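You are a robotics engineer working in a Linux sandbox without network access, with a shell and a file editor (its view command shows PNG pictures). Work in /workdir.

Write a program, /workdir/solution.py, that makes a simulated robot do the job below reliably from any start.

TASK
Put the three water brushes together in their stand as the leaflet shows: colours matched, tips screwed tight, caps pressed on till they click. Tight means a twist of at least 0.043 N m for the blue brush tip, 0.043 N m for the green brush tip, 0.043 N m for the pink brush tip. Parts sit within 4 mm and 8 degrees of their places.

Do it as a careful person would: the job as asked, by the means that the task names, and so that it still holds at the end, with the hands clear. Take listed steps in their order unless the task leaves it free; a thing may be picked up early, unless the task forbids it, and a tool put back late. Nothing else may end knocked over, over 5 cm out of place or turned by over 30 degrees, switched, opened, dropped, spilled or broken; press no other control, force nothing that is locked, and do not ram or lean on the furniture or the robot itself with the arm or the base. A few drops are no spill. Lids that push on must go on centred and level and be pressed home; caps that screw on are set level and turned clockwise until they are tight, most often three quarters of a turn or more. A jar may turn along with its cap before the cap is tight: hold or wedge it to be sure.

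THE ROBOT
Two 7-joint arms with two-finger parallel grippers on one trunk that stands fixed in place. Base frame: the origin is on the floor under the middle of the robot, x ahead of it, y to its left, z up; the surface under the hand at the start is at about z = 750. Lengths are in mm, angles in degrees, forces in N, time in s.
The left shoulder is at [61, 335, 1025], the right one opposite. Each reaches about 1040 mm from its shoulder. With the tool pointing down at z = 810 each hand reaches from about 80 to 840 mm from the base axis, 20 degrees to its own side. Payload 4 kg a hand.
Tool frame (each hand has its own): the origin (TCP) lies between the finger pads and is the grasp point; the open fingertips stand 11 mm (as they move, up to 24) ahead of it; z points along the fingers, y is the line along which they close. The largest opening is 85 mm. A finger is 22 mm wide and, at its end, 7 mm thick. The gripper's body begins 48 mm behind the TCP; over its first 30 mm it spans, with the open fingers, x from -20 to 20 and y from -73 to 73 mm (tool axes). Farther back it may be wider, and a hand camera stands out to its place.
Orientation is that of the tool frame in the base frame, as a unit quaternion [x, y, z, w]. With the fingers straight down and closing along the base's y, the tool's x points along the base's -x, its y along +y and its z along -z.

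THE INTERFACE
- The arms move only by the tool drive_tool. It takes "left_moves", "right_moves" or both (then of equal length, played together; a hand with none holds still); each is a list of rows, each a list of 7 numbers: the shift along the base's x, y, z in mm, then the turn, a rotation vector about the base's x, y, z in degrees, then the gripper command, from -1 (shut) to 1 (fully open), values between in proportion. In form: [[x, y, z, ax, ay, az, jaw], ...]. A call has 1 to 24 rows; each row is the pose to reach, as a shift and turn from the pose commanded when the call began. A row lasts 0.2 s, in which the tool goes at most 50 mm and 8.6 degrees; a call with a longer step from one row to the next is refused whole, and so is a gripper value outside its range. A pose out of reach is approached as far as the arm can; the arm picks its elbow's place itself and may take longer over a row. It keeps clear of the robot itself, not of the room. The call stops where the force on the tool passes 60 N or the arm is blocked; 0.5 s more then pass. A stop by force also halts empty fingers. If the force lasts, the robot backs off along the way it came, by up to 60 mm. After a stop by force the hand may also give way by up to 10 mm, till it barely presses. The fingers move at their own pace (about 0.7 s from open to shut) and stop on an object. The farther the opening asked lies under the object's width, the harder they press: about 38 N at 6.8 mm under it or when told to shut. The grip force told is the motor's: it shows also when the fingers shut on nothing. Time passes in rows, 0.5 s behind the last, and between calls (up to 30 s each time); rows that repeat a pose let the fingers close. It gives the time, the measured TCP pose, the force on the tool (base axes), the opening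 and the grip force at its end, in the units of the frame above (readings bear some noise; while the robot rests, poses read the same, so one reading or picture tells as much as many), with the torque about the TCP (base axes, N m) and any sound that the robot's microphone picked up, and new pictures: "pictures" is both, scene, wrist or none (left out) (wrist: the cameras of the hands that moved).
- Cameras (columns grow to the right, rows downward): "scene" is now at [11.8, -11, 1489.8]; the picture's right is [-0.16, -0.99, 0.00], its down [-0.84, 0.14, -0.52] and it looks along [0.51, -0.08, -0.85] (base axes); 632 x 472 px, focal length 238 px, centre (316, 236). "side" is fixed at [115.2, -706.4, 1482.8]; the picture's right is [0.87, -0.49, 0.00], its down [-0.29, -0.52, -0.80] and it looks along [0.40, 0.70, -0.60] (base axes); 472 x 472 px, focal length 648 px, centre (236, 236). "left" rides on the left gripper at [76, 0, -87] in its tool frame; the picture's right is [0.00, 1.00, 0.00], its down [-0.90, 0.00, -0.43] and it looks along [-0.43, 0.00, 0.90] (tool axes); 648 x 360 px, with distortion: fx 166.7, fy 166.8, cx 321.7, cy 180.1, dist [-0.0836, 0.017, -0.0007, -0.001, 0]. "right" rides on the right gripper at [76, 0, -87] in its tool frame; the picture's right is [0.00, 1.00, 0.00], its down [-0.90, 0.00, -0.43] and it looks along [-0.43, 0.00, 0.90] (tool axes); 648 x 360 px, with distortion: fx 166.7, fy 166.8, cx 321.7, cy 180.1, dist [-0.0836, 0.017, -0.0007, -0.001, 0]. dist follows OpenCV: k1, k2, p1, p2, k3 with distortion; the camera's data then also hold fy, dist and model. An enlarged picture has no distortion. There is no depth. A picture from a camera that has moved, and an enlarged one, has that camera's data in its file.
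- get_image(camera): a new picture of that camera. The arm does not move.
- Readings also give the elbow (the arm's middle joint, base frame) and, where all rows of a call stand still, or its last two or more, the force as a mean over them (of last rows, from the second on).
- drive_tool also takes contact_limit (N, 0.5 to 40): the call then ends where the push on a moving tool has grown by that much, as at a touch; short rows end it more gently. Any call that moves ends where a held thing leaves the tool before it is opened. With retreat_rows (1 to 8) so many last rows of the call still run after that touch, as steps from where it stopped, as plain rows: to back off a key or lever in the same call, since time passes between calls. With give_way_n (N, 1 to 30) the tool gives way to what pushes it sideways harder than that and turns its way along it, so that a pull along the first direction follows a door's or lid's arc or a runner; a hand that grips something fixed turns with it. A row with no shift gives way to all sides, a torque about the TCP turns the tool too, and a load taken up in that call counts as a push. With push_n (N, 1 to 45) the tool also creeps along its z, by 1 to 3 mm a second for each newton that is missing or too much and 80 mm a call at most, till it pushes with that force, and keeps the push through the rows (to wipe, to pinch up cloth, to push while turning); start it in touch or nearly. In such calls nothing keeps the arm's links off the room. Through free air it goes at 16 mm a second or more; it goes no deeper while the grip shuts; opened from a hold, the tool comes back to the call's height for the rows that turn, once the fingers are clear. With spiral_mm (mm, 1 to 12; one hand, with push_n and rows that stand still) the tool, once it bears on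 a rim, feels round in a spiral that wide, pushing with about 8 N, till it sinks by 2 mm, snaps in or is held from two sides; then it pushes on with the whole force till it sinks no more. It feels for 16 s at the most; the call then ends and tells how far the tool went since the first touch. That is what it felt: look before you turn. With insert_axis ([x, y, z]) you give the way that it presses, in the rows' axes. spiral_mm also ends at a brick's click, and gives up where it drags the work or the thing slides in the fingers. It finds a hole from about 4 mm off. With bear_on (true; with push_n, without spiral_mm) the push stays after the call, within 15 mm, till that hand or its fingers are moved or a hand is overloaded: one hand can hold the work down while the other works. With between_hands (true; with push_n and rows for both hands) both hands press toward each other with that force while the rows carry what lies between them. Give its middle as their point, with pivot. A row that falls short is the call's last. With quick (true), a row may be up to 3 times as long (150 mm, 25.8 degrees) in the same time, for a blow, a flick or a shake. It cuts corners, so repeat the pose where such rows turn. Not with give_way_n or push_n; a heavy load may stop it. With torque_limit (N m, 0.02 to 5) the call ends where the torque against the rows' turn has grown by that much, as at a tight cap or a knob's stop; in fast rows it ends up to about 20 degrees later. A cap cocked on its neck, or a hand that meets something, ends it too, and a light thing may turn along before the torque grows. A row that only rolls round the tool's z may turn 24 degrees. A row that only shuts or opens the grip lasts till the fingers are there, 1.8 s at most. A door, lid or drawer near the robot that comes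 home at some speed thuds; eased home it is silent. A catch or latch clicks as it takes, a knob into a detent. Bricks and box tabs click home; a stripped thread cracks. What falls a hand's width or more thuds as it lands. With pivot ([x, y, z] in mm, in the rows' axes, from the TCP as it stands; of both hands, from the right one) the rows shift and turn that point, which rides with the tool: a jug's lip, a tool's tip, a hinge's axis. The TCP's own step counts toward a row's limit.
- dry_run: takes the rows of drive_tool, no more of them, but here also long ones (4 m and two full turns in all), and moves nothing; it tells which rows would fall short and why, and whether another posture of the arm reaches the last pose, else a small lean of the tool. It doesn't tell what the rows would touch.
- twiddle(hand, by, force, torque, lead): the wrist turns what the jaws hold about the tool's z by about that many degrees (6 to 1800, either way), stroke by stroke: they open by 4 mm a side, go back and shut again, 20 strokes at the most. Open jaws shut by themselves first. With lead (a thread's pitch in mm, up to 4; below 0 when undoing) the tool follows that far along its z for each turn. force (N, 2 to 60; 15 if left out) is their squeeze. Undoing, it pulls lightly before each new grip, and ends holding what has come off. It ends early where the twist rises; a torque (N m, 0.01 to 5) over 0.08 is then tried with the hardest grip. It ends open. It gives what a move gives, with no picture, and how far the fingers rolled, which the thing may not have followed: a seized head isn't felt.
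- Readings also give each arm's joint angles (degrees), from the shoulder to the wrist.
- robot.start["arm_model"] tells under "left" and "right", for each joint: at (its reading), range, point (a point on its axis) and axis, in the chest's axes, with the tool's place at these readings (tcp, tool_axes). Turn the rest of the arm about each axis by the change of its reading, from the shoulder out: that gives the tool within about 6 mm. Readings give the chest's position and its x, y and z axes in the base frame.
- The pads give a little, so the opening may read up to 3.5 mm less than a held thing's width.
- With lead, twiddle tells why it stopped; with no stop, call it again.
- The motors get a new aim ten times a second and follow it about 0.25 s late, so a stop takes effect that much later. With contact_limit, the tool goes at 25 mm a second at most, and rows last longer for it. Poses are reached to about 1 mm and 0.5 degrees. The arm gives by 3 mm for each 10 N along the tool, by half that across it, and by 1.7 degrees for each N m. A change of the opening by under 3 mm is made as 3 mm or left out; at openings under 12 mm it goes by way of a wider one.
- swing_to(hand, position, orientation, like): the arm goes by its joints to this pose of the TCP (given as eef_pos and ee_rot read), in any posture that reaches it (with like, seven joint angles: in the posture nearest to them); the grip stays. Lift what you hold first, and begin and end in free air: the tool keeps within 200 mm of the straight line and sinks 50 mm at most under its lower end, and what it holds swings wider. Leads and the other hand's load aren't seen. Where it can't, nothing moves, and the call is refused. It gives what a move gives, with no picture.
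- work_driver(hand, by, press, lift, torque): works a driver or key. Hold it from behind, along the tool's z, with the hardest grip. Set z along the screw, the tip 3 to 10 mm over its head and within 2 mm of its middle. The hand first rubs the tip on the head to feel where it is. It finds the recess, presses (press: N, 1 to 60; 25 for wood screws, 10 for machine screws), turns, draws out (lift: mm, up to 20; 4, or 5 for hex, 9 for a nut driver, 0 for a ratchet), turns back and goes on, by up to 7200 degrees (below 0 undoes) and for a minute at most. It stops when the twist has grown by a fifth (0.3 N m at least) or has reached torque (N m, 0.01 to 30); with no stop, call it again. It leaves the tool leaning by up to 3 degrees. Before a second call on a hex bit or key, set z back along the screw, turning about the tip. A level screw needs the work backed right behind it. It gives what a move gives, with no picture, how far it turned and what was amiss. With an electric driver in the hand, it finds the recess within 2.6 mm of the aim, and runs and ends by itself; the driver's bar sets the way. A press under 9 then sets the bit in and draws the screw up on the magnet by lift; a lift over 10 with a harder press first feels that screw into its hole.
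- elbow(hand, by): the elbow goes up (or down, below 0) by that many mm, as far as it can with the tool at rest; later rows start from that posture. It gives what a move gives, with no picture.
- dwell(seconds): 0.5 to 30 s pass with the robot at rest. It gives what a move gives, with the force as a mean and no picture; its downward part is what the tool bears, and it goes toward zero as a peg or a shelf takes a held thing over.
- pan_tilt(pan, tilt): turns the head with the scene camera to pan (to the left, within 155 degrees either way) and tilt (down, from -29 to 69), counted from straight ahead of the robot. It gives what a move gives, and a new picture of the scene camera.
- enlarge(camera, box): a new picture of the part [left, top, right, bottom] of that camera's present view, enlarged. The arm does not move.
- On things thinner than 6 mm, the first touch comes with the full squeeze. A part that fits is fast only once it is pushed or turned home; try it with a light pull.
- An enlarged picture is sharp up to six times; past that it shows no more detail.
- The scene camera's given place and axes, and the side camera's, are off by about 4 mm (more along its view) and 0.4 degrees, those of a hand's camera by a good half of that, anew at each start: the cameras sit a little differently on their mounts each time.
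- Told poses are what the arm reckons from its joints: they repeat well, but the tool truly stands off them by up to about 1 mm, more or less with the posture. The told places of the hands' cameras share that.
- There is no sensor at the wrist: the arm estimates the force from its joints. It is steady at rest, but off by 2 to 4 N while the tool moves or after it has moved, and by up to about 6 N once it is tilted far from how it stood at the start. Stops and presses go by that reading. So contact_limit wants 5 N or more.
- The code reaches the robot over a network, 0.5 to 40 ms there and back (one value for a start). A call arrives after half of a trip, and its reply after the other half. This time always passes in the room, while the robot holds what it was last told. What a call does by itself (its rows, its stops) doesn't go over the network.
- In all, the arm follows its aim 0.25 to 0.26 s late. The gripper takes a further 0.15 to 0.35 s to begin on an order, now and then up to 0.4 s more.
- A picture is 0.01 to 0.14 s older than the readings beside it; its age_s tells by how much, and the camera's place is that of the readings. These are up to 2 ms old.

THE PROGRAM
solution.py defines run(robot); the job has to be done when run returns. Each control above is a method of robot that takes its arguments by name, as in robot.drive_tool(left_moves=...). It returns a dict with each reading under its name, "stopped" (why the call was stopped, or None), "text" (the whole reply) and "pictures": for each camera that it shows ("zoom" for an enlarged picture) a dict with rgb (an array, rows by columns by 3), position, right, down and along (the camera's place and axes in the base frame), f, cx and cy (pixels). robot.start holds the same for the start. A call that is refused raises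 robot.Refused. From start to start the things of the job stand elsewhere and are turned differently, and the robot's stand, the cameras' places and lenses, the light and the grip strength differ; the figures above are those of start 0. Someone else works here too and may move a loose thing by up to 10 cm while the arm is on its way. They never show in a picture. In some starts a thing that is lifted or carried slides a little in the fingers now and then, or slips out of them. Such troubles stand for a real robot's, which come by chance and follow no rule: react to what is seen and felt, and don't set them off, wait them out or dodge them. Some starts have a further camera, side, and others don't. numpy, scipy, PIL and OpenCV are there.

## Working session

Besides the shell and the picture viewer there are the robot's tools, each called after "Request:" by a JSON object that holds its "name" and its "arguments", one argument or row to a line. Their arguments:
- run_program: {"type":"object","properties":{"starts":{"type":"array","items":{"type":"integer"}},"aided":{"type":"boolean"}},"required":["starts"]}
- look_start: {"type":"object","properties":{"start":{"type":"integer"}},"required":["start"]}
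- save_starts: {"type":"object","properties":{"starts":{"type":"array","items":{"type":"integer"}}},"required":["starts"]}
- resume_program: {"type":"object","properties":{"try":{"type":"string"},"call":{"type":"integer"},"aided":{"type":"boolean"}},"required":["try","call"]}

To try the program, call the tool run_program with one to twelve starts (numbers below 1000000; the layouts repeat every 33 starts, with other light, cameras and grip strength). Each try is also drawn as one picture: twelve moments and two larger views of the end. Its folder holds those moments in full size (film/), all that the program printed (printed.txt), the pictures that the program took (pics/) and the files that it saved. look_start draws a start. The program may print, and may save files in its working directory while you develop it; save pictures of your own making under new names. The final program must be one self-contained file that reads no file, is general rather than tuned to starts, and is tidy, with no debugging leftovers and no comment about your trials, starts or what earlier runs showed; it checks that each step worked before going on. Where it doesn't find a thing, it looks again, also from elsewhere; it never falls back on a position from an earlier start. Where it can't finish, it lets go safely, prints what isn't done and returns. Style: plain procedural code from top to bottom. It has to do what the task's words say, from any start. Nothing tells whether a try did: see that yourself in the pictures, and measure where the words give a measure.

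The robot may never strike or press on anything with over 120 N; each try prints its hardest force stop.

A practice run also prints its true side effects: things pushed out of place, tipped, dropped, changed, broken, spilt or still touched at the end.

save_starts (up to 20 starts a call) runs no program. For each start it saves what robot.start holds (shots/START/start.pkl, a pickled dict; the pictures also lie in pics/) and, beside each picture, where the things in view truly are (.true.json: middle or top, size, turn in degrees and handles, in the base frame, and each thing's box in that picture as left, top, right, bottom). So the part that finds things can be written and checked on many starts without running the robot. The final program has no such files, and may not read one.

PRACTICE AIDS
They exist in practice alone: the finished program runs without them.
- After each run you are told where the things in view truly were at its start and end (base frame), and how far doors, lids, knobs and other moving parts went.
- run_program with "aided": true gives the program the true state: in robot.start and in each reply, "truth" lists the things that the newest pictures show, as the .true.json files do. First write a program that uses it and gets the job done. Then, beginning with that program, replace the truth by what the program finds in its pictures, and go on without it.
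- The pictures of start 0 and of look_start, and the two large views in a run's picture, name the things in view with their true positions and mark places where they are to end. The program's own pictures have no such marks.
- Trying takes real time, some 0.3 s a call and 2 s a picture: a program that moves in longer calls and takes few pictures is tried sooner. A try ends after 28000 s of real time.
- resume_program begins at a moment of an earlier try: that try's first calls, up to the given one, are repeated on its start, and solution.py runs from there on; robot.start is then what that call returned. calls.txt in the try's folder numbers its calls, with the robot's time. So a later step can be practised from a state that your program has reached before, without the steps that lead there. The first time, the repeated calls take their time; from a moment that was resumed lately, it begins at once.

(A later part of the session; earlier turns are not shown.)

```bash
cd /workdir && cat dev/src/70_plan.py dev/src/90_main.py
```

```text
# ---------------------------------------------------------------- planning grips and placings
# A grip takes a part across its axis. Its tilt leans the hand toward the part's upper end, so that the
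# hand points as far below the level once the part stands upright. Its bite is how far the pads pass the axis.
# A firm grip is good for setting a part on; a makeshift one only for getting it out of a tight place.

GRIP_SPOTS = {"barrel": (60, 52, 68, 75), "tip": (9, 12, 7), "cap": (32, 24, 40, 48, 16)}
SPARE_SPOTS = {"barrel": (40, 25, 10), "tip": (1, -4), "cap": (56, 5)}
FIRM = {"tilts": (0, 10, 20, 30, 40, 50), "rolls": (0, 8, -8, 15, -15), "flips": (1, -1), "bite": 3.0, "spare spots": False}
MAKESHIFT = {"tilts": (0, 15, -15, 30, -30, 45, -45), "rolls": (0, 5, -5, 10, -10, 17, -17, 23, -23), "flips": (1, -1),
             "bite": 1.0, "spare spots": True}
HOVER, LETTING_GO = 50.0, 11.0


def working_balls(opening):
    """The hand for work near things: tight at the fingertips, with more to spare farther back."""
    balls = hand_balls(opening, True)
    balls[:, 2] += FINGER_END - finger_end(opening)
    balls[:, 3] += np.clip(-balls[:, 2] / 20, 0, 4)
    return balls


def hand_gap(p, R, balls, solids):
    return clearance(p[:, None] + balls[:, :3] @ R.transpose(0, 2, 1), balls[:, 3], solids)


def grip_pose(part, tilt, roll, flip, spot, bite):
    """Tool poses for arrays of grips, and the side of the part from which the pads come."""
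    axis = part["R"][:, 2]
    faces = np.r_[part["R"].T[:2], -part["R"].T[:2]]
    top = faces[faces[:, 2].argmax()] if part["kind"] == "barrel" else frame(axis, UP + 1e-6 * EX)[:, 0]
    top = turn(axis, roll) @ top
    sin, cos = np.sin(np.radians(tilt)), np.cos(np.radians(tilt))
    R = frame(-cos[:, None] * top - sin[:, None] * axis, flip[:, None] * axis)
    x = np.clip(11 - np.maximum(bite, 1) / (2 * np.abs(sin) + 1e-6), 0, 11)
    pinch = np.c_[flip * np.sign(sin) * x, 0 * x, FINGER_END - (bite - (11 - x) * np.abs(sin)) / cos]
    return part["p"] + spot[:, None] * axis - np.einsum("nij,nj->ni", R, pinch), R, top


def deepest_bites(job, part, ways, balls, least):
    """For arrays of tilt, roll, flip and spot: the deepest bite that leaves the fingertips room, or -inf."""
    balls, solids, found = balls[balls[:, 2] > 0], room_solids(job, part), np.full(ways.shape[1], -np.inf)
    for bite in (8, 7, 6, 5, 4.5, 4, 3.5, 3, 2.5, 2, 1.5, 1):
        left = np.flatnonzero(np.isinf(found) & (bite >= least) & ((ways[0] == 0) | (bite > 2)))
        if len(left):
            p, R, _ = grip_pose(part, *ways[:, left], np.full(len(left), bite))
            found[left[hand_gap(p, R, balls, solids) > np.clip(bite - 1.8, 0.4, 1.7)]] = bite
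    return found


def grips(job, part, style):
    """For each way to turn the hand, the best grip that leaves it room; the best first."""
    kind, found, solids = part["kind"], {}, standing_solids(job, part)
    spots = GRIP_SPOTS[kind] + SPARE_SPOTS[kind] * style["spare spots"]
    for play, play_cost in ((6.5, 0), (4, 8), (2, 24)):
        balls = working_balls(WIDTHS[kind] + 2 * play)
        ways = combinations(style["tilts"], (0,) if kind == "barrel" else style["rolls"], style["flips"], spots)
        bite = deepest_bites(job, part, ways, balls, style["bite"])
        (tilt, roll, flip, spot), bite = ways[:, np.isfinite(bite)], bite[np.isfinite(bite)]
        p, R, top = grip_pose(part, tilt, roll, flip, spot, bite)
        gap = np.minimum(hand_gap(p, R, balls, solids), hand_gap(p + 8 * top, R, balls, solids))
        gap = np.minimum(gap, hand_gap(p, R, balls[balls[:, 2] < 0], floor_solids(job)))
        cost = (play_cost + 0.5 * np.abs(tilt - 30) + np.abs(roll) + 25 * (flip < 0) + 0.5 * np.abs(spot - spots[0])
                + 6 * np.maximum(5.5 - bite, 0) + 20 * np.maximum(2 - bite, 0) + 7 * np.maximum(4 - gap, 0))
        for failed_p, failed_R in job["fumbled"]:
            cost += 40 * (norm(p - failed_p) < 15) * (angle_between(R[:, :, 2], failed_R[:, 2]) < 12)
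        for i in np.flatnonzero(gap > 0.4):
            key = tilt[i], roll[i], flip[i]
            if key not in found or cost[i] < found[key]["cost"]:
                found[key] = {"p": p[i], "R": R[i], "near": p[i] + 8 * top[i], "opening": WIDTHS[kind] + 2 * play,
                              "tilt": tilt[i], "roll": roll[i], "flip": flip[i], "spot": spot[i], "bite": bite[i],
                              "grip_p": (part["p"] - p[i]) @ R[i], "grip_R": R[i].T @ part["R"], "cost": cost[i]}
    return sorted(found.values(), key=lambda grip: grip["cost"])


def approaches(job, hand, p, R, rise, opening):
    """Postures at p + rise from which the tool can go straight to p: (which pose, posture, cost)."""
    arm = job["arm"][hand]
    p, R = np.reshape(p, (-1, 3)), np.reshape(R, (-1, 3, 3))
    which, q = postures(arm, p + rise, R)
    if not len(q):
        return which, q, np.zeros(0)
    low, reached = follow(arm, q, p[which], R[which])
    reached &= free_room(job, hand, low, np.array([[0, 0, -255, 42.0]]), alone=True) > 8
    reached &= free_room(job, hand, q, hand_balls(opening), alone=True) > 4
    cost = np.maximum(awkwardness(arm, q), awkwardness(arm, low)) + 2 * np.maximum(joint_travel(q, low) - 20, 0)
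    return which[reached], q[reached], cost[reached]


def clear_height(job):
    """A height at which a part passes over all that stands in the stand."""
    return max([upper_end(part)[2] for part in in_stand(job)] + [job["stand"]["p"][2] + 15]) + 15


def seat(job, kind, brush):
    """The pose in which a part rests on its brush, and how far over that it begins to enter."""
    stand, barrel = job["stand"], placed(job, "barrel", brush)
    if kind == "barrel":
        return stand["p"] + stand["R"] @ SOCKETS[brush] - SOCKET_DEPTH * UP, stand["R"], SOCKET_DEPTH
    p = barrel["p"] + SEATS[kind] * barrel["R"][:, 2]
    return p, barrel["R"], (upper_end(placed(job, "tip" if kind == "cap" else "barrel", brush)) - p)[2]


def goal_on(job, kind, brush):
    """All the poses in which a part may be set on its brush."""
    p, R, entry = seat(job, kind, brush)
    R = R @ turn(UP, np.arange(0, 360, 90 if kind == "barrel" else 15))
    return {"p": np.tile(p, (len(R), 1)), "R": R, "cost": np.zeros(len(R)), "entry": entry, "rise": clear_height(job) - p[2]}


def goal_aside(job, part, pitches=(0,)):
    """Poses in which a part may be laid on the board, with room all round it; a pitched one touches with one end first."""
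    x, y, direction = combinations(range(40, 260, 20), range(-160, 170, 20), range(0, 360, 30))
    centres = job["board"]["p"] + np.c_[x, y, 0 * x + WIDTHS[part["kind"]] / 2] @ job["board"]["R"].T
    axes = heading(direction)
    line = centres[:, None] + np.linspace(-0.5, 0.5, 5)[:, None] * length(part) * axes[:, None]
    tall = [solid for one in in_stand(job) for solid in part_solids(one)] + [leaflet_solid(job)]
    cost = (3 * np.maximum(50 - clearance(line, 0, standing_solids(job, part)), 0) + 0.05 * norm(centres - part["p"])
            + np.maximum(110 - norm(((centres - job["stand"]["p"]) @ job["stand"]["R"] * [1, 0.5, 0])), 0)
            + np.maximum(80 - clearance(line, 0, tall), 0) + 0.1 * angle_between(axes, -centres * [1, 1, 0]))
    best = np.concatenate([np.flatnonzero(direction == one)[np.argsort(cost[direction == one])[:2]] for one in set(direction)])
    best, pitch = np.repeat(best, len(pitches)), np.tile(pitches, len(best))
    R = frame(axes[best], UP) @ turn(EY, pitch)
    p = centres[best] + (np.abs(R[:, 2:, 2]) * UP - R[:, :, 2]) * length(part) / 2
    return {"p": p, "R": R, "cost": cost[best] + 8 * np.abs(pitch), "entry": None, "rise": 50.0}


def tool_at(goal, part, grip_p, grip_R):
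    """Tool poses that bring a held part to a goal's poses; one that is laid down keeps the pads level with each other."""
    R = goal["R"]
    if goal["entry"] is None:
        grip_R = frame(grip_R[:, 2], -UP)
    elif part["kind"] != "barrel":
        grip_R = frame(grip_R[:, 2], EY)
    R = R @ grip_R.T
    return goal["p"] - R @ grip_p, R


def head_view_cost(job, part, p, R, grip_p, grip_R):
    """Cost of tool poses in which the head's camera can't add to what the hand's camera sees of a held part."""
    eyes = np.einsum("nij,ni->nj", R, job["cameras"]["scene"]["p"] - p)
    seen = shares_in_sight(eyes, axis_points(part | {"p": grip_p, "R": grip_R}), hand_balls(WIDTHS[part["kind"]], True))
    return 40 * (1 - np.minimum(2 * seen, 1) * np.minimum(angle_between(eyes - grip_p, HAND_CAMERA - grip_p) / 45, 1))


def placings(job, hand, part, grip, goal, least_gap):
    """Postures over a goal from which the hand can lower a part to it: (postures, their costs)."""
    grip_p, grip_R = grip["grip_p"], grip["grip_R"]
    p, R = tool_at(goal, part, grip_p, grip_R)
    width, solids = WIDTHS[part["kind"]], standing_solids(job, part)
    balls = np.r_[working_balls(width), working_balls(width + LETTING_GO)]
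    gap = hand_gap(p, R, balls, solids)
    free = (gap > least_gap) & (hand_gap(p, R, balls[balls[:, 2] < -20], floor_solids(job)) > 1)
    p, R, cost = p[free], R[free], goal["cost"][free] + 5 * np.maximum(4 - gap[free], 0)
    cost = cost + 2 * np.maximum(15 - hand_gap(p, R, balls[balls[:, 2] < -10], solids), 0)
    if goal["entry"] is not None and len(p):
        cost = cost + head_view_cost(job, part, p + (goal["entry"] + 6) * UP, R, grip_p, grip_R)
    which, q, posture_cost = approaches(job, hand, p, R, goal["rise"] * UP, width)
    return q, cost[which] + posture_cost


def plan_pick(job, part, goal, style=FIRM, enough=0.0):
    """The best hand, grip and posture to take a part and bring it to a goal, or None."""
    best, known = {"total": np.inf}, {}
    for grip in grips(job, part, style):
        if grip["cost"] > best["total"] - 70 or best["total"] < enough:
            break
        for hand in HANDS:
            _, q, cost = approaches(job, hand, grip["p"], grip["R"], grip["near"] - grip["p"] + HOVER * UP, grip["opening"])
            if not len(q):
                continue
            key = hand, grip["tilt"], grip["flip"], grip["spot"]
            if key not in known:
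                known[key] = placings(job, hand, part, grip, goal, 1.0)
            ends, end_cost = known[key]
            if len(ends):
                total = (grip["cost"] + cost + 0.15 * effort(q, joints(job, hand)) + 40 * job["misfits"][hand, name_of(part)]
                         + (end_cost + 0.4 * effort(q[:, None], ends)).min(1))
                if total.min() < best["total"]:
                    best = grip | {"hand": hand, "q": q[total.argmin()], "total": total.min()}
    return best | {"goal": goal, "style": style} if "hand" in best else None


def revised_grip(job, part, plan):
    """The best grip that is much like the planned one, for the part as it is now seen."""
    hand, style = plan["hand"], plan["style"]
    alike = {"tilts": [tilt for tilt in style["tilts"] if abs(tilt - plan["tilt"]) <= 15], "flips": [plan["flip"]],
             "rolls": [roll for roll in style["rolls"] if abs(roll - plan["roll"]) <= 10]}
    for grip in sorted(grips(job, part, style | alike), key=lambda grip: grip["cost"] + norm(rotvec(grip["R"] @ plan["R"].T))):
        q, reached = follow(job["arm"][hand], joints(job, hand), grip["p"], grip["R"], 8)
        if reached[0] and len(placings(job, hand, part, grip, plan["goal"], 0.4)[0]):
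            return grip
    raise Setback("the fingers have no room at the %s" % name_of(part))


def side_solids(job, part):
    """What a lying part, and the fingers beside it, can run into."""
    on_table = floor_height(job, middle(part)) < job["board"]["p"][2] - 1
    return standing_solids(job, part) + floor_solids(job)[1:] * int(on_table)


def roomier_places(job, part, shifts):
    """Those shifts that a lying part can make and that give the hand more room at it, each with its gain."""
    kind, solids, shifts = part["kind"], side_solids(job, part), np.r_[[0 * UP], shifts]
    p, R, _ = grip_pose(part, *combinations((0, 20, -20), (0, 10, -10), (1,), GRIP_SPOTS[kind][:2], (3,)))
    room = np.array([np.minimum(hand_gap(p + shift, R, working_balls(WIDTHS[kind] + 8), solids), 4).mean() for shift in shifts])
    line = part["p"] + np.linspace(5, 2 * BODY_MIDDLES[kind] - 5, 8)[:, None] * part["R"][:, 2]
    gaps = clearance(line + np.linspace(0, 1, 16)[:, None, None, None] * shifts[:, None], WIDTHS[kind] / 2, solids)
    keep = (gaps.min(0) > min(gaps[0, 0], 2) - 1) & (room > room[0] + 0.5)
    x, y, _ = ((middle(part) + shifts - job["board"]["p"]) @ job["board"]["R"]).T
    keep &= (x > np.minimum(x[0], 12 - TABLE_RIM)) & (np.abs(y) < max(abs(y[0]), BOARD_WIDTH / 2 + 70))
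    return list(zip(shifts[keep], 12 * (room - room[0])[keep]))


def rolls(job, part):
    """Ways to roll a round part sideways under the shut fingertips."""
    axis, radius = unit(part["R"][:, 2] * [1, 1, 0] + 1e-6), WIDTHS[part["kind"]] / 2
    side, balls, solids, ways = np.cross(UP, axis), working_balls(0.0), room_solids(job, part), []
    spots = {"barrel": (), "tip": (8,), "cap": (30, 16, 44)}[part["kind"]]
    for shift, gain in roomier_places(job, part, np.outer([15, -15, 11, -11, 7, -7, 4, -4], side)):
        for slant, lean, spin, spot in itertools.product((0, 15, 30, -15), (0, 15, -15, 30, -30), (0, 180), spots):
            out, sole = turn(np.cross(UP, shift), slant) @ UP, turn(np.cross(UP, shift), slant) @ unit(shift)
            R = turn(sole, lean) @ frame(-out, sole) @ turn(UP, spin)
            touch = part["p"] + spot * part["R"][:, 2] + radius * out
            p = touch + (7.5 - norm(shift)) * sole - R @ [0, -7 * np.sign(np.round(out @ R[:, 1], 3)), FINGER_END]
            stroke = shift + norm(shift) * sole
            path = p + np.r_[[15 * out], np.linspace(0, 1, 5)[:, None] * stroke]
            gap = min(hand_gap(path, np.tile(R, (6, 1, 1)), balls, solids).min(), 2.4)
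            if gap > 0:
                cost = 0.5 * abs(slant) + 0.5 * abs(lean) + abs(spot - spots[0]) - 12 * gap - gain - 40
                ways.append({"cost": cost, "p": p, "R": R, "out": out, "stroke": stroke, "shift": shift, "rolls": True})
    return ways


def pushes(job, part):
    """Ways to push a part along by one of its ends with the shut fingers."""
    kind, axis = part["kind"], unit(part["R"][:, 2] * [1, 1, 0] + 1e-6)
    side, balls, solids, ways = np.cross(UP, axis), working_balls(0.0), room_solids(job, part), []
    far, angle = combinations((30, -30, 55, -55, 85, -85, 120, -120, 160, -160), (0, 4, -4, 8, -8, 13, -13))
    steerable = BODY_MIDDLES[kind] * np.abs(np.tan(np.radians(angle))) < WIDTHS[kind] / 2 - 2
    places = [(shift, gain - 0.15 * norm(shift) - 45 * (kind == "tip" and shift @ axis < 0))
              for shift, gain in roomier_places(job, part, (far[:, None] * (turn(UP, angle) @ axis))[steerable])]
    tilt, roll, spin, lead = combinations((0, 15, -15, 30, -30), (0, 15, -15), (0, 90, 180, 270), range(-9, 10, 3))
    R, wide = turn(axis, roll) @ turn(side, tilt) @ frame(-UP, axis) @ turn(UP, spin), np.where(spin % 180, 11, 7)
    spots = (balls[:, :3] - FINGER_END * UP) @ R.transpose(0, 2, 1)
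    lows = spots[..., 2] - balls[:, 3]
    for shift, gain in sorted(places, key=lambda place: -place[1])[:12]:
        way, end = (axis, part["p"]) if shift @ axis > 0 else (-axis, upper_end(part))
        back = np.where(lows < lows.min(1, keepdims=True) + WIDTHS[kind], spots @ way + balls[:, 3], 0).max(1) + 5
        start = end - back[:, None] * way + lead[:, None] * side - FINGER_END * R[:, :, 2]
        start[:, 2] += floor_height(job, end + 3 * UP) + 2.5 - lows.min(1) - end[2]
        off_middle = np.abs(lead + BODY_MIDDLES[kind] * (shift @ side) / (shift @ way))
        left, gap = np.flatnonzero(np.abs(lead) < wide), np.full(len(R), 2.4)
        for step in [12 * UP, *np.linspace(0, 1, 9)[:, None] * (shift + 5 * way)]:
            gap[left] = np.minimum(gap[left], hand_gap(start[left] + step, R[left], balls, solids))
            left = left[gap[left] > 0.5]
        cost = (0.4 * np.abs(tilt) + 0.5 * np.abs(roll) + 2 * off_middle + 30 * (off_middle > wide - 2.5)
                - 2 * wide - 12 * gap - gain)
        ways += [{"cost": cost[i], "p": start[i], "R": R[i], "out": UP, "stroke": shift + 5 * way, "shift": shift, "rolls": False}
                 for i in left[np.argsort(cost[left])[:60]]]
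    return ways


def plan_shove(job, part):
    """How to roll or push a part to a roomier place, unlike what has been tried where it lies; or None."""
    tried = [(shift, R) for place, shift, R in job["shoved"] if norm(place - middle(part)) < 4]
    ways = rolls(job, part) + pushes(job, part)
    for way in ways:
        way["cost"] += sum((angle_between(shift, way["shift"]) < 20) * (30 + 40 * (angle_between(R[:, 2], way["R"][:, 2]) < 8))
                           for shift, R in tried)
    for way in sorted(ways, key=lambda way: way["cost"])[:400]:
        for hand in nearer_first(job, middle(part)):
            _, q, cost = approaches(job, hand, way["p"], way["R"], HOVER * UP, 30.0)
            reached = follow(job["arm"][hand], q, way["p"] + way["stroke"], way["R"], 8)[1] if len(q) else []
            if any(reached):
                return way | {"hand": hand, "q": q[reached][cost[reached].argmin()], "opening": 30.0}
    return None


def finished_job(job, kind):
    """The job as it will be while parts of this kind are set on: all earlier ones are in their places."""
    later = job | {"parts": [part for part in job["parts"] if KINDS.index(part["kind"]) >= KINDS.index(kind) or part["brush"]]}
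    for earlier in KINDS[:KINDS.index(kind)]:
        for brush in COLOURS:
            if placed(later, earlier, brush) is None:
                p, R, _ = seat(later, earlier, brush)
                later["parts"].append(thing(earlier, p, R, brush, "done", brush))
    return later


# ---------------------------------------------------------------- the job

TRIES = 8


def get_clear(job, hand):
    """Takes a hand up from where a step has left it; an empty one opens a little first."""
    part = job["held"].get(hand)
    if part is not None and not holds(job, hand, part["kind"]):
        job["parts"] = all_but(job, [job["held"].pop(hand)])
    if hand not in job["held"] and 3 < job["now"][hand + "_width"] < 20:
        set_jaw(job, hand, job["now"][hand + "_width"] + LETTING_GO)
    if job["stand"] is not None and tool_pose(job, hand)[0][2] < clear_height(job) + 60:
        drive(job, hand, job["aim"][hand][0] + 60 * UP, step=10)


def put_down(job, hand):
    """Lowers what a hand holds till it rests on whatever is under it, and lets go."""
    p = job["aim"][hand][0]
    drive(job, hand, np.r_[p[:2], job["table_z"]], step=5, contact_limit=6)
    let_go(job, hand, HOVER)


def recover(job):
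    """After a setback: takes the hands up and clear, and lays down what they still hold."""
    note(job, job["robot"].dwell(seconds=1.0))
    for hand in HANDS:
        for lay_down in (lay_aside, lay_aside, put_down):
            with contextlib.suppress(*job["faults"]):
                get_clear(job, hand)
                if hand in job["held"]:
                    lay_down(job, hand)
                break


def attempt(job, what, step, *arguments):
    """Does a step and tells whether it worked; if not, says why and brings the robot to a safe state."""
    try:
        step(job, *arguments)
    except job["faults"] as setback:
        print("%s: %s." % (what, setback))
        recover(job)
        return False
    return True


def make_reachable(job, part):
    """Moves a tip or cap if the hands could no longer get at it once the barrels stand beside it."""
    picture, later = examine(job, part), finished_job(job, part["kind"])
    goal = goal_on(later, part["kind"], part["colour"] or "green")
    if plan_pick(later, part, goal, enough=150) is None:
        move_aside(job, part, picture)
    else:
        part["reachable"] = True


def clear_the_way(job):
    for _ in range(TRIES):
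        stand = box(job["stand"]["p"], job["stand"]["R"], STAND_HALF)
        close = [part for part in loose(job) if part["kind"] != "barrel" and not part.get("reachable")
                 and distance(middle(part), stand) < 75]
        if close:
            attempt(job, "Clearing the way", make_reachable, close[job["random"].integers(len(close))])


def fetch(job, kind, brush):
    """Gets a part for a brush into a hand, with a grip that is good for setting it on; returns the hand."""
    for _ in range(4):
        if loose_part(job, kind, brush) is None:
            survey(job, kind, brush)
        part = loose_part(job, kind, brush)
        picture = examine(job, part)
        plan = plan_pick(job, part, goal_on(job, kind, brush))
        if plan is not None and fumbles_at(job, part) != 3:
            return take(job, part, plan, picture)
        move_aside(job, part, picture)
    raise Setback("no good grip was found")


def do_step(job, kind, brush, again):
    """Sets a part on its brush and makes it fast."""
    job["heard"] = ""
    if again and placed(job, kind, brush) is None and (kind, None if kind == "cap" else brush) in missing(job):
        look_on_brush(job, kind, brush)
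    if placed(job, kind, brush) is None:
        hand = fetch(job, kind, brush)
        set_on(job, hand, brush)
        if kind == "barrel":
            check_brush(job, hand, brush)
    if kind == "tip":
        screw_tight(job, brush)
    if kind == "cap":
        press_home(job, brush)
    placed(job, kind, brush)["state"] = "done"


def is_done(job, kind, brush):
    part = placed(job, kind, brush)
    return part is not None and part["state"] == "done"


def next_step(job, tries):
    """The first step of the leaflet that is still open and can be tried, or None."""
    def urgency(brush):
        part = loose_part(job, kind, brush)
        return tries[kind, brush] // 2, 999 if part is None else norm(middle(part) - job["stand"]["p"])

    for i, kind in enumerate(KINDS):
        due = [brush for brush in ("green", "blue", "pink") if not is_done(job, kind, brush)
               and all(is_done(job, earlier, brush) for earlier in KINDS[:i]) and tries[kind, brush] < TRIES]
        if due:
            return kind, min(due, key=urgency)
    return None


def run(robot):
    job, tries = begin(robot), collections.Counter()
    if any(attempt(job, "Looking the work over", first_survey) for _ in range(3)):
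        clear_the_way(job)
        while (step := next_step(job, tries)) is not None:
            attempt(job, "The %s of the %s brush" % step, do_step, *step, tries[step] > 0)
            tries[step] += 1
    for hand in HANDS:
        attempt(job, "Taking the %s hand away" % hand, park, hand)
    left = ["%s of the %s brush" % (kind, brush) for kind in KINDS for brush in COLOURS if not is_done(job, kind, brush)]
    print("Not done: %s." % ", ".join(left) if left else "All three brushes are together.")
```

```bash
cd /workdir && cat dev/src/80_work.py; cat dev/log.py
```

```text
# ---------------------------------------------------------------- taking and letting go

SQUEEZE = 4.0


def holds(job, hand, kind):
    return -SQUEEZE + 1.0 < job["now"][hand + "_width"] - WIDTHS[kind] < 3.0


def note_grip(job, hand, part):
    p, R = tool_pose(job, hand)
    part["grip_p"], part["grip_R"] = (part["p"] - p) @ R, R.T @ part["R"]


def second_look(job, part, plan, picture):
    """Takes the planned hand to over a loose part and measures the part from there; returns the job as seen there."""
    hand, kind = plan["hand"], part["kind"]
    park(job, OTHER[hand])
    set_jaw(job, hand, plan["opening"])
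    travel(job, hand, plan["q"])
    pictures = [look(job, hand, [part["p"], upper_end(part)], 22)]
    if not check_stand(job, pictures):
        raise Setback("the stand has been moved")
    first = part["match"]
    second = best_guess(job | {"parts": all_but(job, [part])}, [part.copy()], pictures, 4.0, 3)["match"]
    local = fit_around(job, part, trusted([picture], 1.0) + pictures)
    if second < 0.8 * LEAST_MATCH[kind] or part["match"] < 0.85 * min(first, second):
        raise Setback("the %s has moved" % name_of(part))
    return local


def take(job, part, plan, picture):
    """Picks a part up as planned."""
    hand, kind = plan["hand"], part["kind"]
    grip = revised_grip(second_look(job, part, plan, picture), part, plan)
    if grip["opening"] != plan["opening"]:
        set_jaw(job, hand, grip["opening"])
    job["fumbled"].append((grip["p"], grip["R"]))
    go(job, hand, grip["near"] + 30 * UP, grip["R"])
    go(job, hand, grip["near"], step=5, contact_limit=10)
    down = unit(grip["p"] - grip["near"])
    drive(job, hand, grip["p"] + (grip["bite"] < 3) * down, step=1.5, contact_limit=6)
    if (grip["p"] - tool_pose(job, hand)[0]) @ down > max(grip["bite"] - 2, 1.5):
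        raise Setback("the fingers met something over the %s" % name_of(part))
    set_jaw(job, hand, WIDTHS[kind] - SQUEEZE)
    if not holds(job, hand, kind):
        raise Setback("the fingers missed the %s" % name_of(part))
    note_grip(job, hand, part)
    axis = part["grip_R"][:, 2]
    part["grip_R"] = frame(axis * [1, 0, 1], np.cross(EY, axis))
    part["grip_p"] = part["grip_p"] * [1, 0, 1]
    part["state"], job["held"][hand] = "held", part
    go(job, hand, job["aim"][hand][0] + 8 * UP, step=4)
    go(job, hand, job["aim"][hand][0] + HOVER * UP)
    job["fumbled"].pop()
    return hand


def carry(job, hand, goal):
    """Takes what a hand holds to over a goal."""
    part = job["held"][hand]
    park(job, OTHER[hand])
    q, cost = placings(job, hand, part, part, goal, -1.0)
    if not len(q):
        raise Setback("the %s can't be set down as it is held" % name_of(part))
    travel(job, hand, q[np.argmin(cost + 0.4 * effort(joints(job, hand), q))])
    if not holds(job, hand, part["kind"]):
        raise Setback("the %s slipped out of the fingers" % name_of(part))


def let_go(job, hand, rise, state="loose", brush=None):
    part = job["held"].pop(hand)
    part["state"], part["brush"] = state, brush
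    set_jaw(job, hand, WIDTHS[part["kind"]] + LETTING_GO)
    go(job, hand, job["aim"][hand][0] + rise * UP, step=15)


def lay_aside(job, hand):
    """Lays what a hand holds on a free place of the board."""
    goal = goal_aside(job, job["held"][hand], (0, 12, -12))
    carry(job, hand, goal)
    drive(job, hand, job["aim"][hand][0] - (goal["rise"] + 3) * UP, step=3, contact_limit=6)
    let_go(job, hand, goal["rise"])


def shove(job, part, plan, picture):
    """Rolls or pushes a part to a roomier place as planned, and looks for it there."""
    hand, planned = plan["hand"], middle(part)
    job["shoved"].append((planned, plan["shift"], plan["R"]))
    second_look(job, part, plan, picture)
    set_jaw(job, hand, 0.0)
    p = plan["p"] + (middle(part) - planned) * [1, 1, 0]
    go(job, hand, p + 20 * plan["out"], plan["R"], step=8, contact_limit=10)
    drive(job, hand, p - 3 * plan["rolls"] * plan["out"], step=2, contact_limit=6)
    if (tool_pose(job, hand)[0] - p) @ plan["out"] > 4 + 2 * plan["rolls"]:
        raise Setback("the fingers met something at the %s" % name_of(part))
    if plan["rolls"]:
        drive(job, hand, job["aim"][hand][0] + plan["stroke"], step=2.5, push_n=7, insert_axis=(-plan["out"]).tolist())
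        job["aim"][hand] = tool_pose(job, hand)
        drive(job, hand, job["aim"][hand][0] + 12 * plan["out"], step=3)
    else:
        drive(job, hand, p + plan["stroke"], step=4, contact_limit=8)
        go(job, hand, job["aim"][hand][0] - 3 * unit(plan["stroke"]))
    drive(job, hand, job["aim"][hand][0] + HOVER * UP, step=10)
    job["parts"] = all_but(job, [part])
    search_around(job, middle(part) + plan["shift"] / 2, 50 + norm(plan["shift"]) / 2)


def fumbles_at(job, part):
    """How often the fingers have failed to lift a part from where it lies."""
    return sum(norm(p - middle(part)) < 30 + length(part) / 2 for p, _ in job["fumbled"])


def move_aside(job, part, picture, or_neighbour=True):
    """Lifts a part out of a tight place, or else shoves it out, or else moves its nearest neighbour."""
    grip = plan_pick(job, part, goal_aside(job, part), MAKESHIFT)
    if grip is None or fumbles_at(job, part) > 1:
        gaps = [(clearance(axis_points(part), 0, part_solids(one)), i) for i, one in enumerate(loose(job)) if one is not part]
        gap, nearest = min(gaps, default=(80, None))
        plan = None if gap < 25 and or_neighbour else plan_shove(job, part)
        if plan is not None:
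            return shove(job, part, plan, picture)
        if gap < 50 and or_neighbour:
            neighbour = loose(job)[nearest]
            return move_aside(job, neighbour, examine(job, neighbour), False)
    if grip is None:
        raise Setback("the fingers can't get at the %s" % name_of(part))
    lay_aside(job, take(job, part, grip, picture))


# ---------------------------------------------------------------- setting parts on

SEATED_WITHIN = {"barrel": 4.0, "tip": 1.9, "cap": 3.0}
SETTING_FORCE = {"barrel": 8.0, "tip": 5.0, "cap": 6.0}


def brush_leeway(job, brush, pictures):
    """A brush may lean a little in its socket."""
    barrel = placed(job, "barrel", brush)
    return leeway(in_stand(job, brush), pictures, barrel["p"] + 15 * UP, np.eye(3), [1.2, 1.2, 0.6], [0.8, 0.8, 1.5])


def watch(job, hand, brush, witness=False):
    """Pictures of a held part and its seat, by the hand's camera, the head's, and that of a witnessing other hand."""
    part = job["held"][hand]
    p, _, entry = seat(job, part["kind"], brush)
    points = [part["p"], upper_end(part), p + entry * UP, p + (entry - 40 * (part["kind"] != "barrel")) * UP]
    pictures = [look(job, name, points, 45 if part["kind"] == "barrel" else 22) for name in [hand, "scene"] + witness * [OTHER[hand]]]
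    return pictures[:2] + trusted(pictures[2:], 1.5)


def head_sees(job, part):
    eye = job["cameras"]["scene"]["p"]
    return shares_in_sight([eye], axis_points(part), robot_balls(job, eye))[0] > 0


def bring_witness(job, hand):
    """Takes the other hand to where its camera sees from the side what this one holds; tells whether it got there."""
    part, side = job["held"][hand], tool_pose(job, hand)[1][:, 1]
    p, R, rays, cost = viewing_poses(job, part["p"], 280, (40, 60), range(0, 360, 30), part)
    seen = shares_in_sight(p + R @ HAND_CAMERA, axis_points(part), robot_balls(job, job["cameras"]["scene"]["p"]))
    cost = cost + 150 * (1 - seen) + 150 * (1 - np.abs(rays @ side))
    with contextlib.suppress(Setback):
        travel(job, OTHER[hand], best_posture(job, OTHER[hand], p, R, np.where(seen > 0, cost, 999), 45))
        return True
    return False


def measure(job, hand, brush, pictures, earlier=(), reach=3.0):
    """Learns from pictures how a part sits in the fingers and where its seat is; tells whether that is in sight."""
    part = job["held"][hand]
    at, axes = tool_pose(job, hand)
    held = leeway([part], pictures, at + 18 * axes[:, 2], axes, [1.2, 0.4, 1.2], [1.5, 3, 1.5])
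    if part["kind"] == "barrel":
        target = fixture_leeway(job, job["stand"], [*earlier, *pictures], 1.5, 0.5)
    else:
        target = brush_leeway(job, brush, [*earlier, *pictures])
    found = fit(job, [held, target], reach)["found"]
    if part["match"] < 0.6:
        found = fit(job, [held, target], 6.0, 8, 2.5)["found"]
    note_grip(job, hand, part)
    if part["match"] < 0.3:
        raise Setback("the %s is not seen in the fingers" % name_of(part))
    base = target["things"][0]
    in_sight = points_in_sight(base, found) > 15
    if in_sight and base["match"] < 0.25:
        raise Setback("the %s is not where it was" % name_of(base))
    return in_sight


def pose_over(job, hand, brush, height):
    """The tool pose that has the held part upright, and square if it's a barrel, so high over its seat."""
    part = job["held"][hand]
    p, R, _ = seat(job, part["kind"], brush)
    swing = upright(part["R"][:, 2])
    if part["kind"] == "barrel":
        swing = turn(UP, (bearing(R[:, 0]) - bearing(swing @ part["R"][:, 0]) + 45) % 90 - 45) @ swing
    axes = swing @ tool_pose(job, hand)[1]
    return p + height * UP - axes @ part["grip_p"], axes


def step_aside(job, hand):
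    """Moves the hand sideways and back where there is room, so that its camera sees past the fingers."""
    arm, (p, R) = job["arm"][hand], job["aim"][hand]
    side, back = unit(R[:, 1] * [1, 1, 0]), -unit(R[:, 2] * [1, 1, 0])
    places = np.array([p + way * far * side + 0.6 * far * back + 5 * UP for far in (55, 35) for way in (1, -1)])
    q, reached = follow(arm, np.tile(joints(job, hand), (4, 1)), places, np.tile(R, (4, 1, 1)))
    for place, posture in zip(places[reached], q[reached]):
        if free_room(job, hand, between(joints(job, hand), posture, 6)[1:], tool_balls(job, hand)).min() > 4:
            return go(job, hand, place)


def set_on(job, hand, brush):
    """Sets what a hand holds on its brush, or into its socket, and lets go of it."""
    part = job["held"][hand]
    kind, witness = part["kind"], False
    for _ in range(3):
        goal = goal_on(job, kind, brush)
        carry(job, hand, goal)
        step_aside(job, hand)
        earlier = watch(job, hand, brush)
        if check_stand(job, earlier[:1]):
            break
    else:
        raise Setback("the stand does not stay in its place")
    measure(job, hand, brush, earlier, reach=5.0)
    go(job, hand, *pose_over(job, hand, brush, goal["rise"]))
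    for attempt, nudge in enumerate([0 * EX, 0 * EX, 1.8 * EX, -1.8 * EX, 1.8 * EY, -1.8 * EY]):
        go(job, hand, *pose_over(job, hand, brush, goal["entry"] + 7), step=8)
        if not witness and (attempt == 1 or not attempt and not head_sees(job, part)):
            witness = bring_witness(job, hand)
        if not measure(job, hand, brush, watch(job, hand, brush, witness), earlier):
            raise Setback("the place of the %s is out of sight" % name_of(part))
        p, R = pose_over(job, hand, brush, goal["entry"] + 4)
        go(job, hand, p + nudge, R, step=2)
        drive(job, hand, p + nudge - (goal["entry"] + 7) * UP, step=1.5 if kind == "tip" else 3,
              contact_limit=SETTING_FORCE[kind] + attempt)
        measure(job, hand, brush, watch(job, hand, brush, witness), earlier)
        if (part["p"] - seat(job, kind, brush)[0])[2] < SEATED_WITHIN[kind]:
            park(job, OTHER[hand])
            part["p"], part["R"], _ = seat(job, kind, brush)
            return let_go(job, hand, goal["rise"], "set", brush)
    job["misfits"][hand, name_of(part)] += 1
    raise Setback("the %s does not go into its place" % name_of(part))


# ---------------------------------------------------------------- making parts fast

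TIGHT, THREAD_PITCH = 0.08, 1.0
FAR_LEAN, HALF_STROKE = 30.0, 35.0


def check_brush(job, hand, brush, least=0.3):
    """Measures a brush in a hand's camera and the head's, and checks that its last part is on it."""
    parts = sorted(in_stand(job, brush), key=lambda part: KINDS.index(part["kind"]))
    pictures = [look(job, name, [parts[0]["p"] + 40 * UP, upper_end(parts[-1])], 25) for name in (hand, "scene")]
    fit(job, [brush_leeway(job, brush, pictures)], 4.0)
    if parts[-1]["match"] < least:
        job["parts"] = all_but(job, parts[-1:])
        raise Setback("the %s is not in its place" % name_of(parts[-1]))


def look_on_brush(job, kind, brush):
    """Looks whether a part whose place isn't known sits on its brush, and if so counts it as set."""
    hand = bring_camera(job, seat(job, "barrel", brush)[0] + 90 * UP, 190)
    check_stand(job)
    p, R, _ = seat(job, kind, brush)
    job["parts"].append(thing(kind, p, R, None if kind == "cap" else brush, "set", brush))
    with contextlib.suppress(Setback):
        check_brush(job, hand, brush, 0.55)


def ways_down(job, p, rise, opening, lean):
    """Ways (cost, hand, posture) to come straight down to p; a hand that leans must be able to turn round the vertical there."""
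    R, ways = frame(np.tile(-UP, (24, 1)), heading(np.arange(24) * 15.0)) @ turn(EY, lean), []
    balls = hand_balls(opening)
    for hand in HANDS:
        arm = job["arm"][hand]
        which, q, cost = approaches(job, hand, np.tile(p, (24, 1)), R, rise * UP, opening)
        for angle in (HALF_STROKE, -HALF_STROKE) if lean and len(q) else ():
            turned, reached = follow(arm, q, p, turn(UP, angle) @ R[which], 8)
            reached &= free_room(job, hand, turned, balls[balls[:, 2] < -60], alone=True) > 4
            cost = np.where(reached, np.maximum(cost, awkwardness(arm, turned)), np.inf)
        cost = cost + 0.5 * effort(joints(job, hand), q)
        ways += [(total, hand, one) for total, one in zip(cost, q) if np.isfinite(total)]
    return ways


def come_from_above(job, brush, height, opening):
    """Brings a hand's fingertips straight down to so high over a barrel's lower end; returns the hand.

    The hand leans only where the brush stands too far off for an upright one.
    """
    barrel = placed(job, "barrel", brush)
    p = barrel["p"] + (height + FINGER_END) * UP
    rise = clear_height(job) + 20 + FINGER_END - p[2]
    ways = ways_down(job, p, rise, opening, 0.0) or ways_down(job, p, rise, opening, FAR_LEAN)
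    if not ways:
        raise Setback("no hand can get over the %s brush" % brush)
    _, hand, q = min(ways, key=lambda way: way[0])
    park(job, OTHER[hand])
    set_jaw(job, hand, opening)
    travel(job, hand, q)
    if not check_stand(job, [look(job, hand, job["stand"]["p"], 100)]):
        raise Setback("the stand has been moved")
    check_brush(job, hand, brush)
    p = barrel["p"] + height * barrel["R"][:, 2] + FINGER_END * UP
    go(job, hand, p + rise * UP)
    drive(job, hand, p, step=4, contact_limit=8)
    if tool_pose(job, hand)[0][2] > p[2] + 3:
        raise Setback("the fingers met something over the %s brush" % brush)
    return hand


def withdraw(job, hand):
    """Takes an empty hand straight up, clear of all that stands in the stand."""
    p = job["aim"][hand][0]
    drive(job, hand, p + max(clear_height(job) + 15 + FINGER_END - p[2], 10) * UP, step=15)


def screw_by_wrist(job, hand, brush):
    """Screws a tip on with an upright hand till it withstands the twist that makes it tight."""
    for _ in range(8):
        reply = note(job, job["robot"].twiddle(hand=hand, by=1260, force=15, torque=TIGHT, lead=THREAD_PITCH))
        job["aim"][hand], job["jaw"][hand] = tool_pose(job, hand), jaw_for(WIDTHS["tip"] + LETTING_GO)
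        job["turned"][brush] += reply["fingers rolled"]
        if "torque" in (reply["stopped"] or "") and abs(reply["fingers rolled"]) < 40:
            break
    else:
        raise Setback("the tip does not get tight")
    if job["turned"][brush] < 270:
        raise Setback("the tip sticks before it is screwed down")
    withdraw(job, hand)


def thread_left(job, hand, brush):
    """How far a tip is seen to stand over its barrel's collar."""
    fit_fixtures(job, [job["stand"]], [look(job, hand, job["stand"]["p"], 110)], 3, 0, 5)
    barrel, tip = placed(job, "barrel", brush).copy(), placed(job, "tip", brush).copy()
    others = job | {"parts": all_but(job, in_stand(job, brush))}
    pictures = [look(job, name, [tip["p"] - 30 * UP, upper_end(tip)], 20) for name in (hand, "scene")]
    fit(others, [leeway([barrel, tip], pictures, barrel["p"], np.eye(3), [1.2, 1.2, 0.6], [0.8, 0.8, 1.5])], 4.0)
    fit(others, [leeway([one], pictures, tip["p"], barrel["R"], [0.1, 0.1, 2], [0, 0, 0]) for one in (tip, barrel)], 3.0, 4, 1.0)
    return (tip["p"] - barrel["p"]) @ barrel["R"][:, 2] - SEATS["tip"] + THREAD_TRAVEL


def screw_by_arm(job, hand, brush):
    """Screws a tip on with strokes of a leaning hand, down its whole thread and on till the pads slip on it.

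    The friction of the moving arm hides the twist, so it is the tip's height that is checked.
    """
    p, R = job["aim"][hand]
    enough = max(job["turned"][brush], 360 * THREAD_TRAVEL / THREAD_PITCH) + 4 * HALF_STROKE
    while job["turned"][brush] <= enough:
        go(job, hand, p, turn(UP, HALF_STROKE) @ R)
        set_jaw(job, hand, WIDTHS["tip"] - SQUEEZE)
        if not holds(job, hand, "tip"):
            raise Setback("the fingers missed the tip")
        go(job, hand, p, turn(UP, -HALF_STROKE) @ R)
        set_jaw(job, hand, WIDTHS["tip"] + LETTING_GO)
        job["turned"][brush] += 2 * HALF_STROKE
    go(job, hand, p, R)
    withdraw(job, hand)
    go(job, hand, job["aim"][hand][0] - 140 * unit(R[:, 2] * [1, 1, 0]))
    if thread_left(job, hand, brush) > 1.0:
        raise Setback("the tip is not screwed down yet")


def screw_tight(job, brush):
    barrel, tip = placed(job, "barrel", brush), placed(job, "tip", brush)
    hand = come_from_above(job, brush, SEATS["tip"] + 1.6, WIDTHS["tip"] + LETTING_GO)
    if angle_between(tool_pose(job, hand)[1][:, 2], -UP) < FAR_LEAN / 2:
        screw_by_wrist(job, hand, brush)
    else:
        screw_by_arm(job, hand, brush)
    tip["p"] = barrel["p"] + (SEATS["tip"] - THREAD_TRAVEL) * barrel["R"][:, 2]
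    check_brush(job, hand, brush)


def has_clicked(job, brush):
    if "snap" in job["heard"]:
        job["clicked"].add(brush)
    return brush in job["clicked"]


def press_home(job, brush):
    cap = placed(job, "cap", brush)
    has_clicked(job, brush)
    hand = come_from_above(job, brush, SEATS["cap"] + length(cap) + 6, 0.0)
    drive(job, hand, job["aim"][hand][0] - 12 * UP, step=1.5, contact_limit=6)
    for force in (18, 28, 38, 45):
        if not has_clicked(job, brush):
            note(job, job["robot"].drive_tool(**{hand + "_moves": [[0, 0, 0, 0, 0, 0, -1]] * 8}, push_n=force,
                                              insert_axis=[0, 0, -1]))
    job["aim"][hand] = tool_pose(job, hand)
    withdraw(job, hand)
    if not has_clicked(job, brush):
        raise Setback("the cap of the %s brush did not click" % brush)
    check_brush(job, hand, brush)


# ======== dev logging (not part of the final program)
import sys, time, pickle, traceback, builtins
np.set_printoptions(precision=1, suppress=True, linewidth=200)
LOG=open('log.txt','w',buffering=1); G={'calls':0,'truth':{}}
def L(*a): LOG.write('%6.1f c%-4d '%(G['job']['now']['time_s'] if 'job' in G else 0,G['calls'])+' '.join(str(x) for x in a)+'\n')
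def print(*a): builtins.print(*a); L('PRINT',*a)
def err(part):
    c=[t for t in G.get('newest',[]) if part['kind'] in t['name'] and (part['colour'] or '') in t['name']]
    if not c: return ''
    m=part['p']-18*UP if part['kind']=='stand' else middle(part)
    t=min(c,key=lambda t:norm(m-t['centre']))
    return 'err%s tilt %.0f/%s'%(m-t['centre'],angle_between(part['R'][:,2],UP),t['tilt'])
class Spy:
    def __init__(s,r): s.r=r; s.start=r.start; s.Refused=r.Refused
    def __getattr__(s,n):
        f=getattr(s.r,n)
        def g(**k):
            G['calls']+=1
            try: r=f(**k)
            except s.r.Refused as e: G['calls']-=1; L('REFUSED',n,str(e)[:200],joints(G['job'],k['hand']) if 'hand' in k else '',np.array(k.get('like',0))); raise
            if r.get('truth'): G['newest']=r['truth']
            if n=='twiddle': L('twiddle',r.get('fingers rolled'),r.get('strokes'),r['stopped'],r[k['hand']+'_eef_pos'],r[k['hand']+'_width'])
            elif r.get('stopped') or r.get('heard') or 'push_n' in k:
                h=k.get('hand') or ('left' if 'left_moves' in k else 'right'); L('  ',n,k.get('push_n',''),(r.get('stopped') or '').replace('the force on the tool changed by as much as was asked; the commanded pose now lies on the row\'s line, as far along as the tool got','touch'),r.get('heard') or '',r[h+'_eef_pos'],r[h+'_force'],r[h+'_width'])
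            return r
        return g
def wrap(name,after):
    f=globals()[name]
    def g(*a,**k):
        try: r=f(*a,**k)
        except Setback as e:
            if not getattr(e,'seen',0):
                e.seen=1; L(name,'SETBACK',e); dump('fail',a[0]|{'failed':[x for x in a if isinstance(x,dict) and 'kind' in x]},pictures=G['pics'])
            raise
        after(r,*a,**k); return r
    globals()[name]=g
def _begin(r,*a): G['job']=r
wrap('begin',_begin)
def dump(tag,job,**k):
    slim=lambda v: [p|{'rgb':np.clip(p['rgb'],0,255).astype('u1')} for p in v]
    pickle.dump(({a:b for a,b in job.items() if a not in ('robot','faults')},{a:slim(b) for a,b in k.items()},G.get('newest')),open('%04d_%s.pkl'%(G['calls'],tag),'wb'))
wrap('first_survey',lambda r,job: (L('survey missing',missing(job),'board z %.1f'%job['board']['p'][2],err(job['stand'])),dump('survey',job)))
wrap('survey',lambda r,job,k,b: L('re-survey missing',missing(job)))
wrap('examine',lambda r,job,p: (L('examine',name_of(p),'%.2f'%p['match'],err(p)),dump('examine',job,pictures=[r])))
wrap('plan_pick',lambda pl,job,p,*a,**k: L('plan',name_of(p),'NONE' if pl is None else '%s t%d r%d f%d s%d b%.1f o%d %d'%(pl['hand'],pl['tilt'],pl['roll'],pl['flip'],pl['spot'],pl['bite'],pl['opening']-WIDTHS[p['kind']],pl['total'])))
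wrap('fit_around',lambda r,job,p,pics: len(pics)>1 and L(' second look',name_of(p),'%.2f'%p['match'],err(p),G['shifts'][viewpoint(pics[0])]))
wrap('take',lambda h,job,p,*a: L('taken',name_of(p),'w',job['now'][h+'_width'],'f',job['now'][h+'_grip_force'],p['grip_p'],p['grip_R'][:,2]*10))
_fit=fit
def fit(job,groups,*a,**k):
    r=_fit(job,groups,*a,**k); G['found']=r['found']; G['shifts']=r['shifts']; G['groups']=groups; return r
G['pics']=[]
wrap('as_picture',lambda r,*a: G.update(pics=G['pics'][-5:]+[r]))
wrap('revised_grip',lambda pl,job,p,plan: L(' revised t%d r%d f%d s%d b%.1f o%d'%(pl['tilt'],pl['roll'],pl['flip'],pl['spot'],pl['bite'],pl['opening']-WIDTHS[p['kind']])))
def _watch(_,job,h,b,r,earlier=(),**k):
    p=job['held'][h]; t=G['groups'][-1]['things'][0]
    L(' watch m %.2f %.2f'%(p['match'],t['match']),'off',p['p']-seat(job,p['kind'],b)[0],'grip',p['grip_p'],p['grip_R'][:,2]*10,err(p),'| tgt',err(t),'scene',G['shifts'][viewpoint(r[1])],[sum(len(s['weights']) for s in G['found'] if s['picture'] is q and s['thing'] is o) for q in r for o in (p,t)])
    dump('watch',job,pictures=r,earlier=earlier)
wrap('measure',_watch)
def _ss(r,job,pics):
    if not r: L(' stand stays',r,err(job['stand'])); dump('stand',job,pictures=pics)
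wrap('stand_stays',_ss)
wrap('find_stand',lambda r,job,pics: L(' find stand',r,job['stand'] and ('%.2f'%job['stand']['match'],err(job['stand']))))
wrap('set_on',lambda r,job,h,b: L('set on',b))
wrap('lay_aside',lambda r,job,h: L('laid aside'))
wrap('check_brush',lambda r,job,h,b,*a: L(' check',b,['%.2f'%p['match'] for p in in_stand(job,b)],err(in_stand(job,b)[-1])))
wrap('do_step',lambda r,job,k,b,a: L('DONE',k,b))
wrap('plan_shove',lambda pl,job,p: L('plan shove',name_of(p),middle(p),pl and (pl['hand'],'roll' if pl['rolls'] else 'push',pl['shift'],10*pl['R'][:,2],10*pl['out'],int(pl['cost']))))
wrap('search_around',lambda r,job,p,h: L('searched',p,h,'missing',missing(job)))
wrap('look_on_brush',lambda r,job,k,b: L('look on brush',k,b,placed(job,k,b) is not None))
wrap('thread_left',lambda r,job,h,b: L('thread left',b,r))
wrap('bring_witness',lambda r,job,h: L(' witness',r,camera_now(job,OTHER[h])[0]-job['held'][h]['p']))
_recover=recover
def recover(job):
    e=sys.exc_info()[1]
    if not isinstance(e,Setback): L('EXC',traceback.format_exc()); builtins.print('EXC',traceback.format_exc()[-600:])
    _recover(job)
_run=run
def run(robot):
    t0=time.process_time()
    try: _run(Spy(robot))
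    except Exception: L(traceback.format_exc()); raise
    builtins.print('robot time %.0f, cpu %.0f, calls %d'%(G['job']['now']['time_s'],time.process_time()-t0,G['calls']))
```

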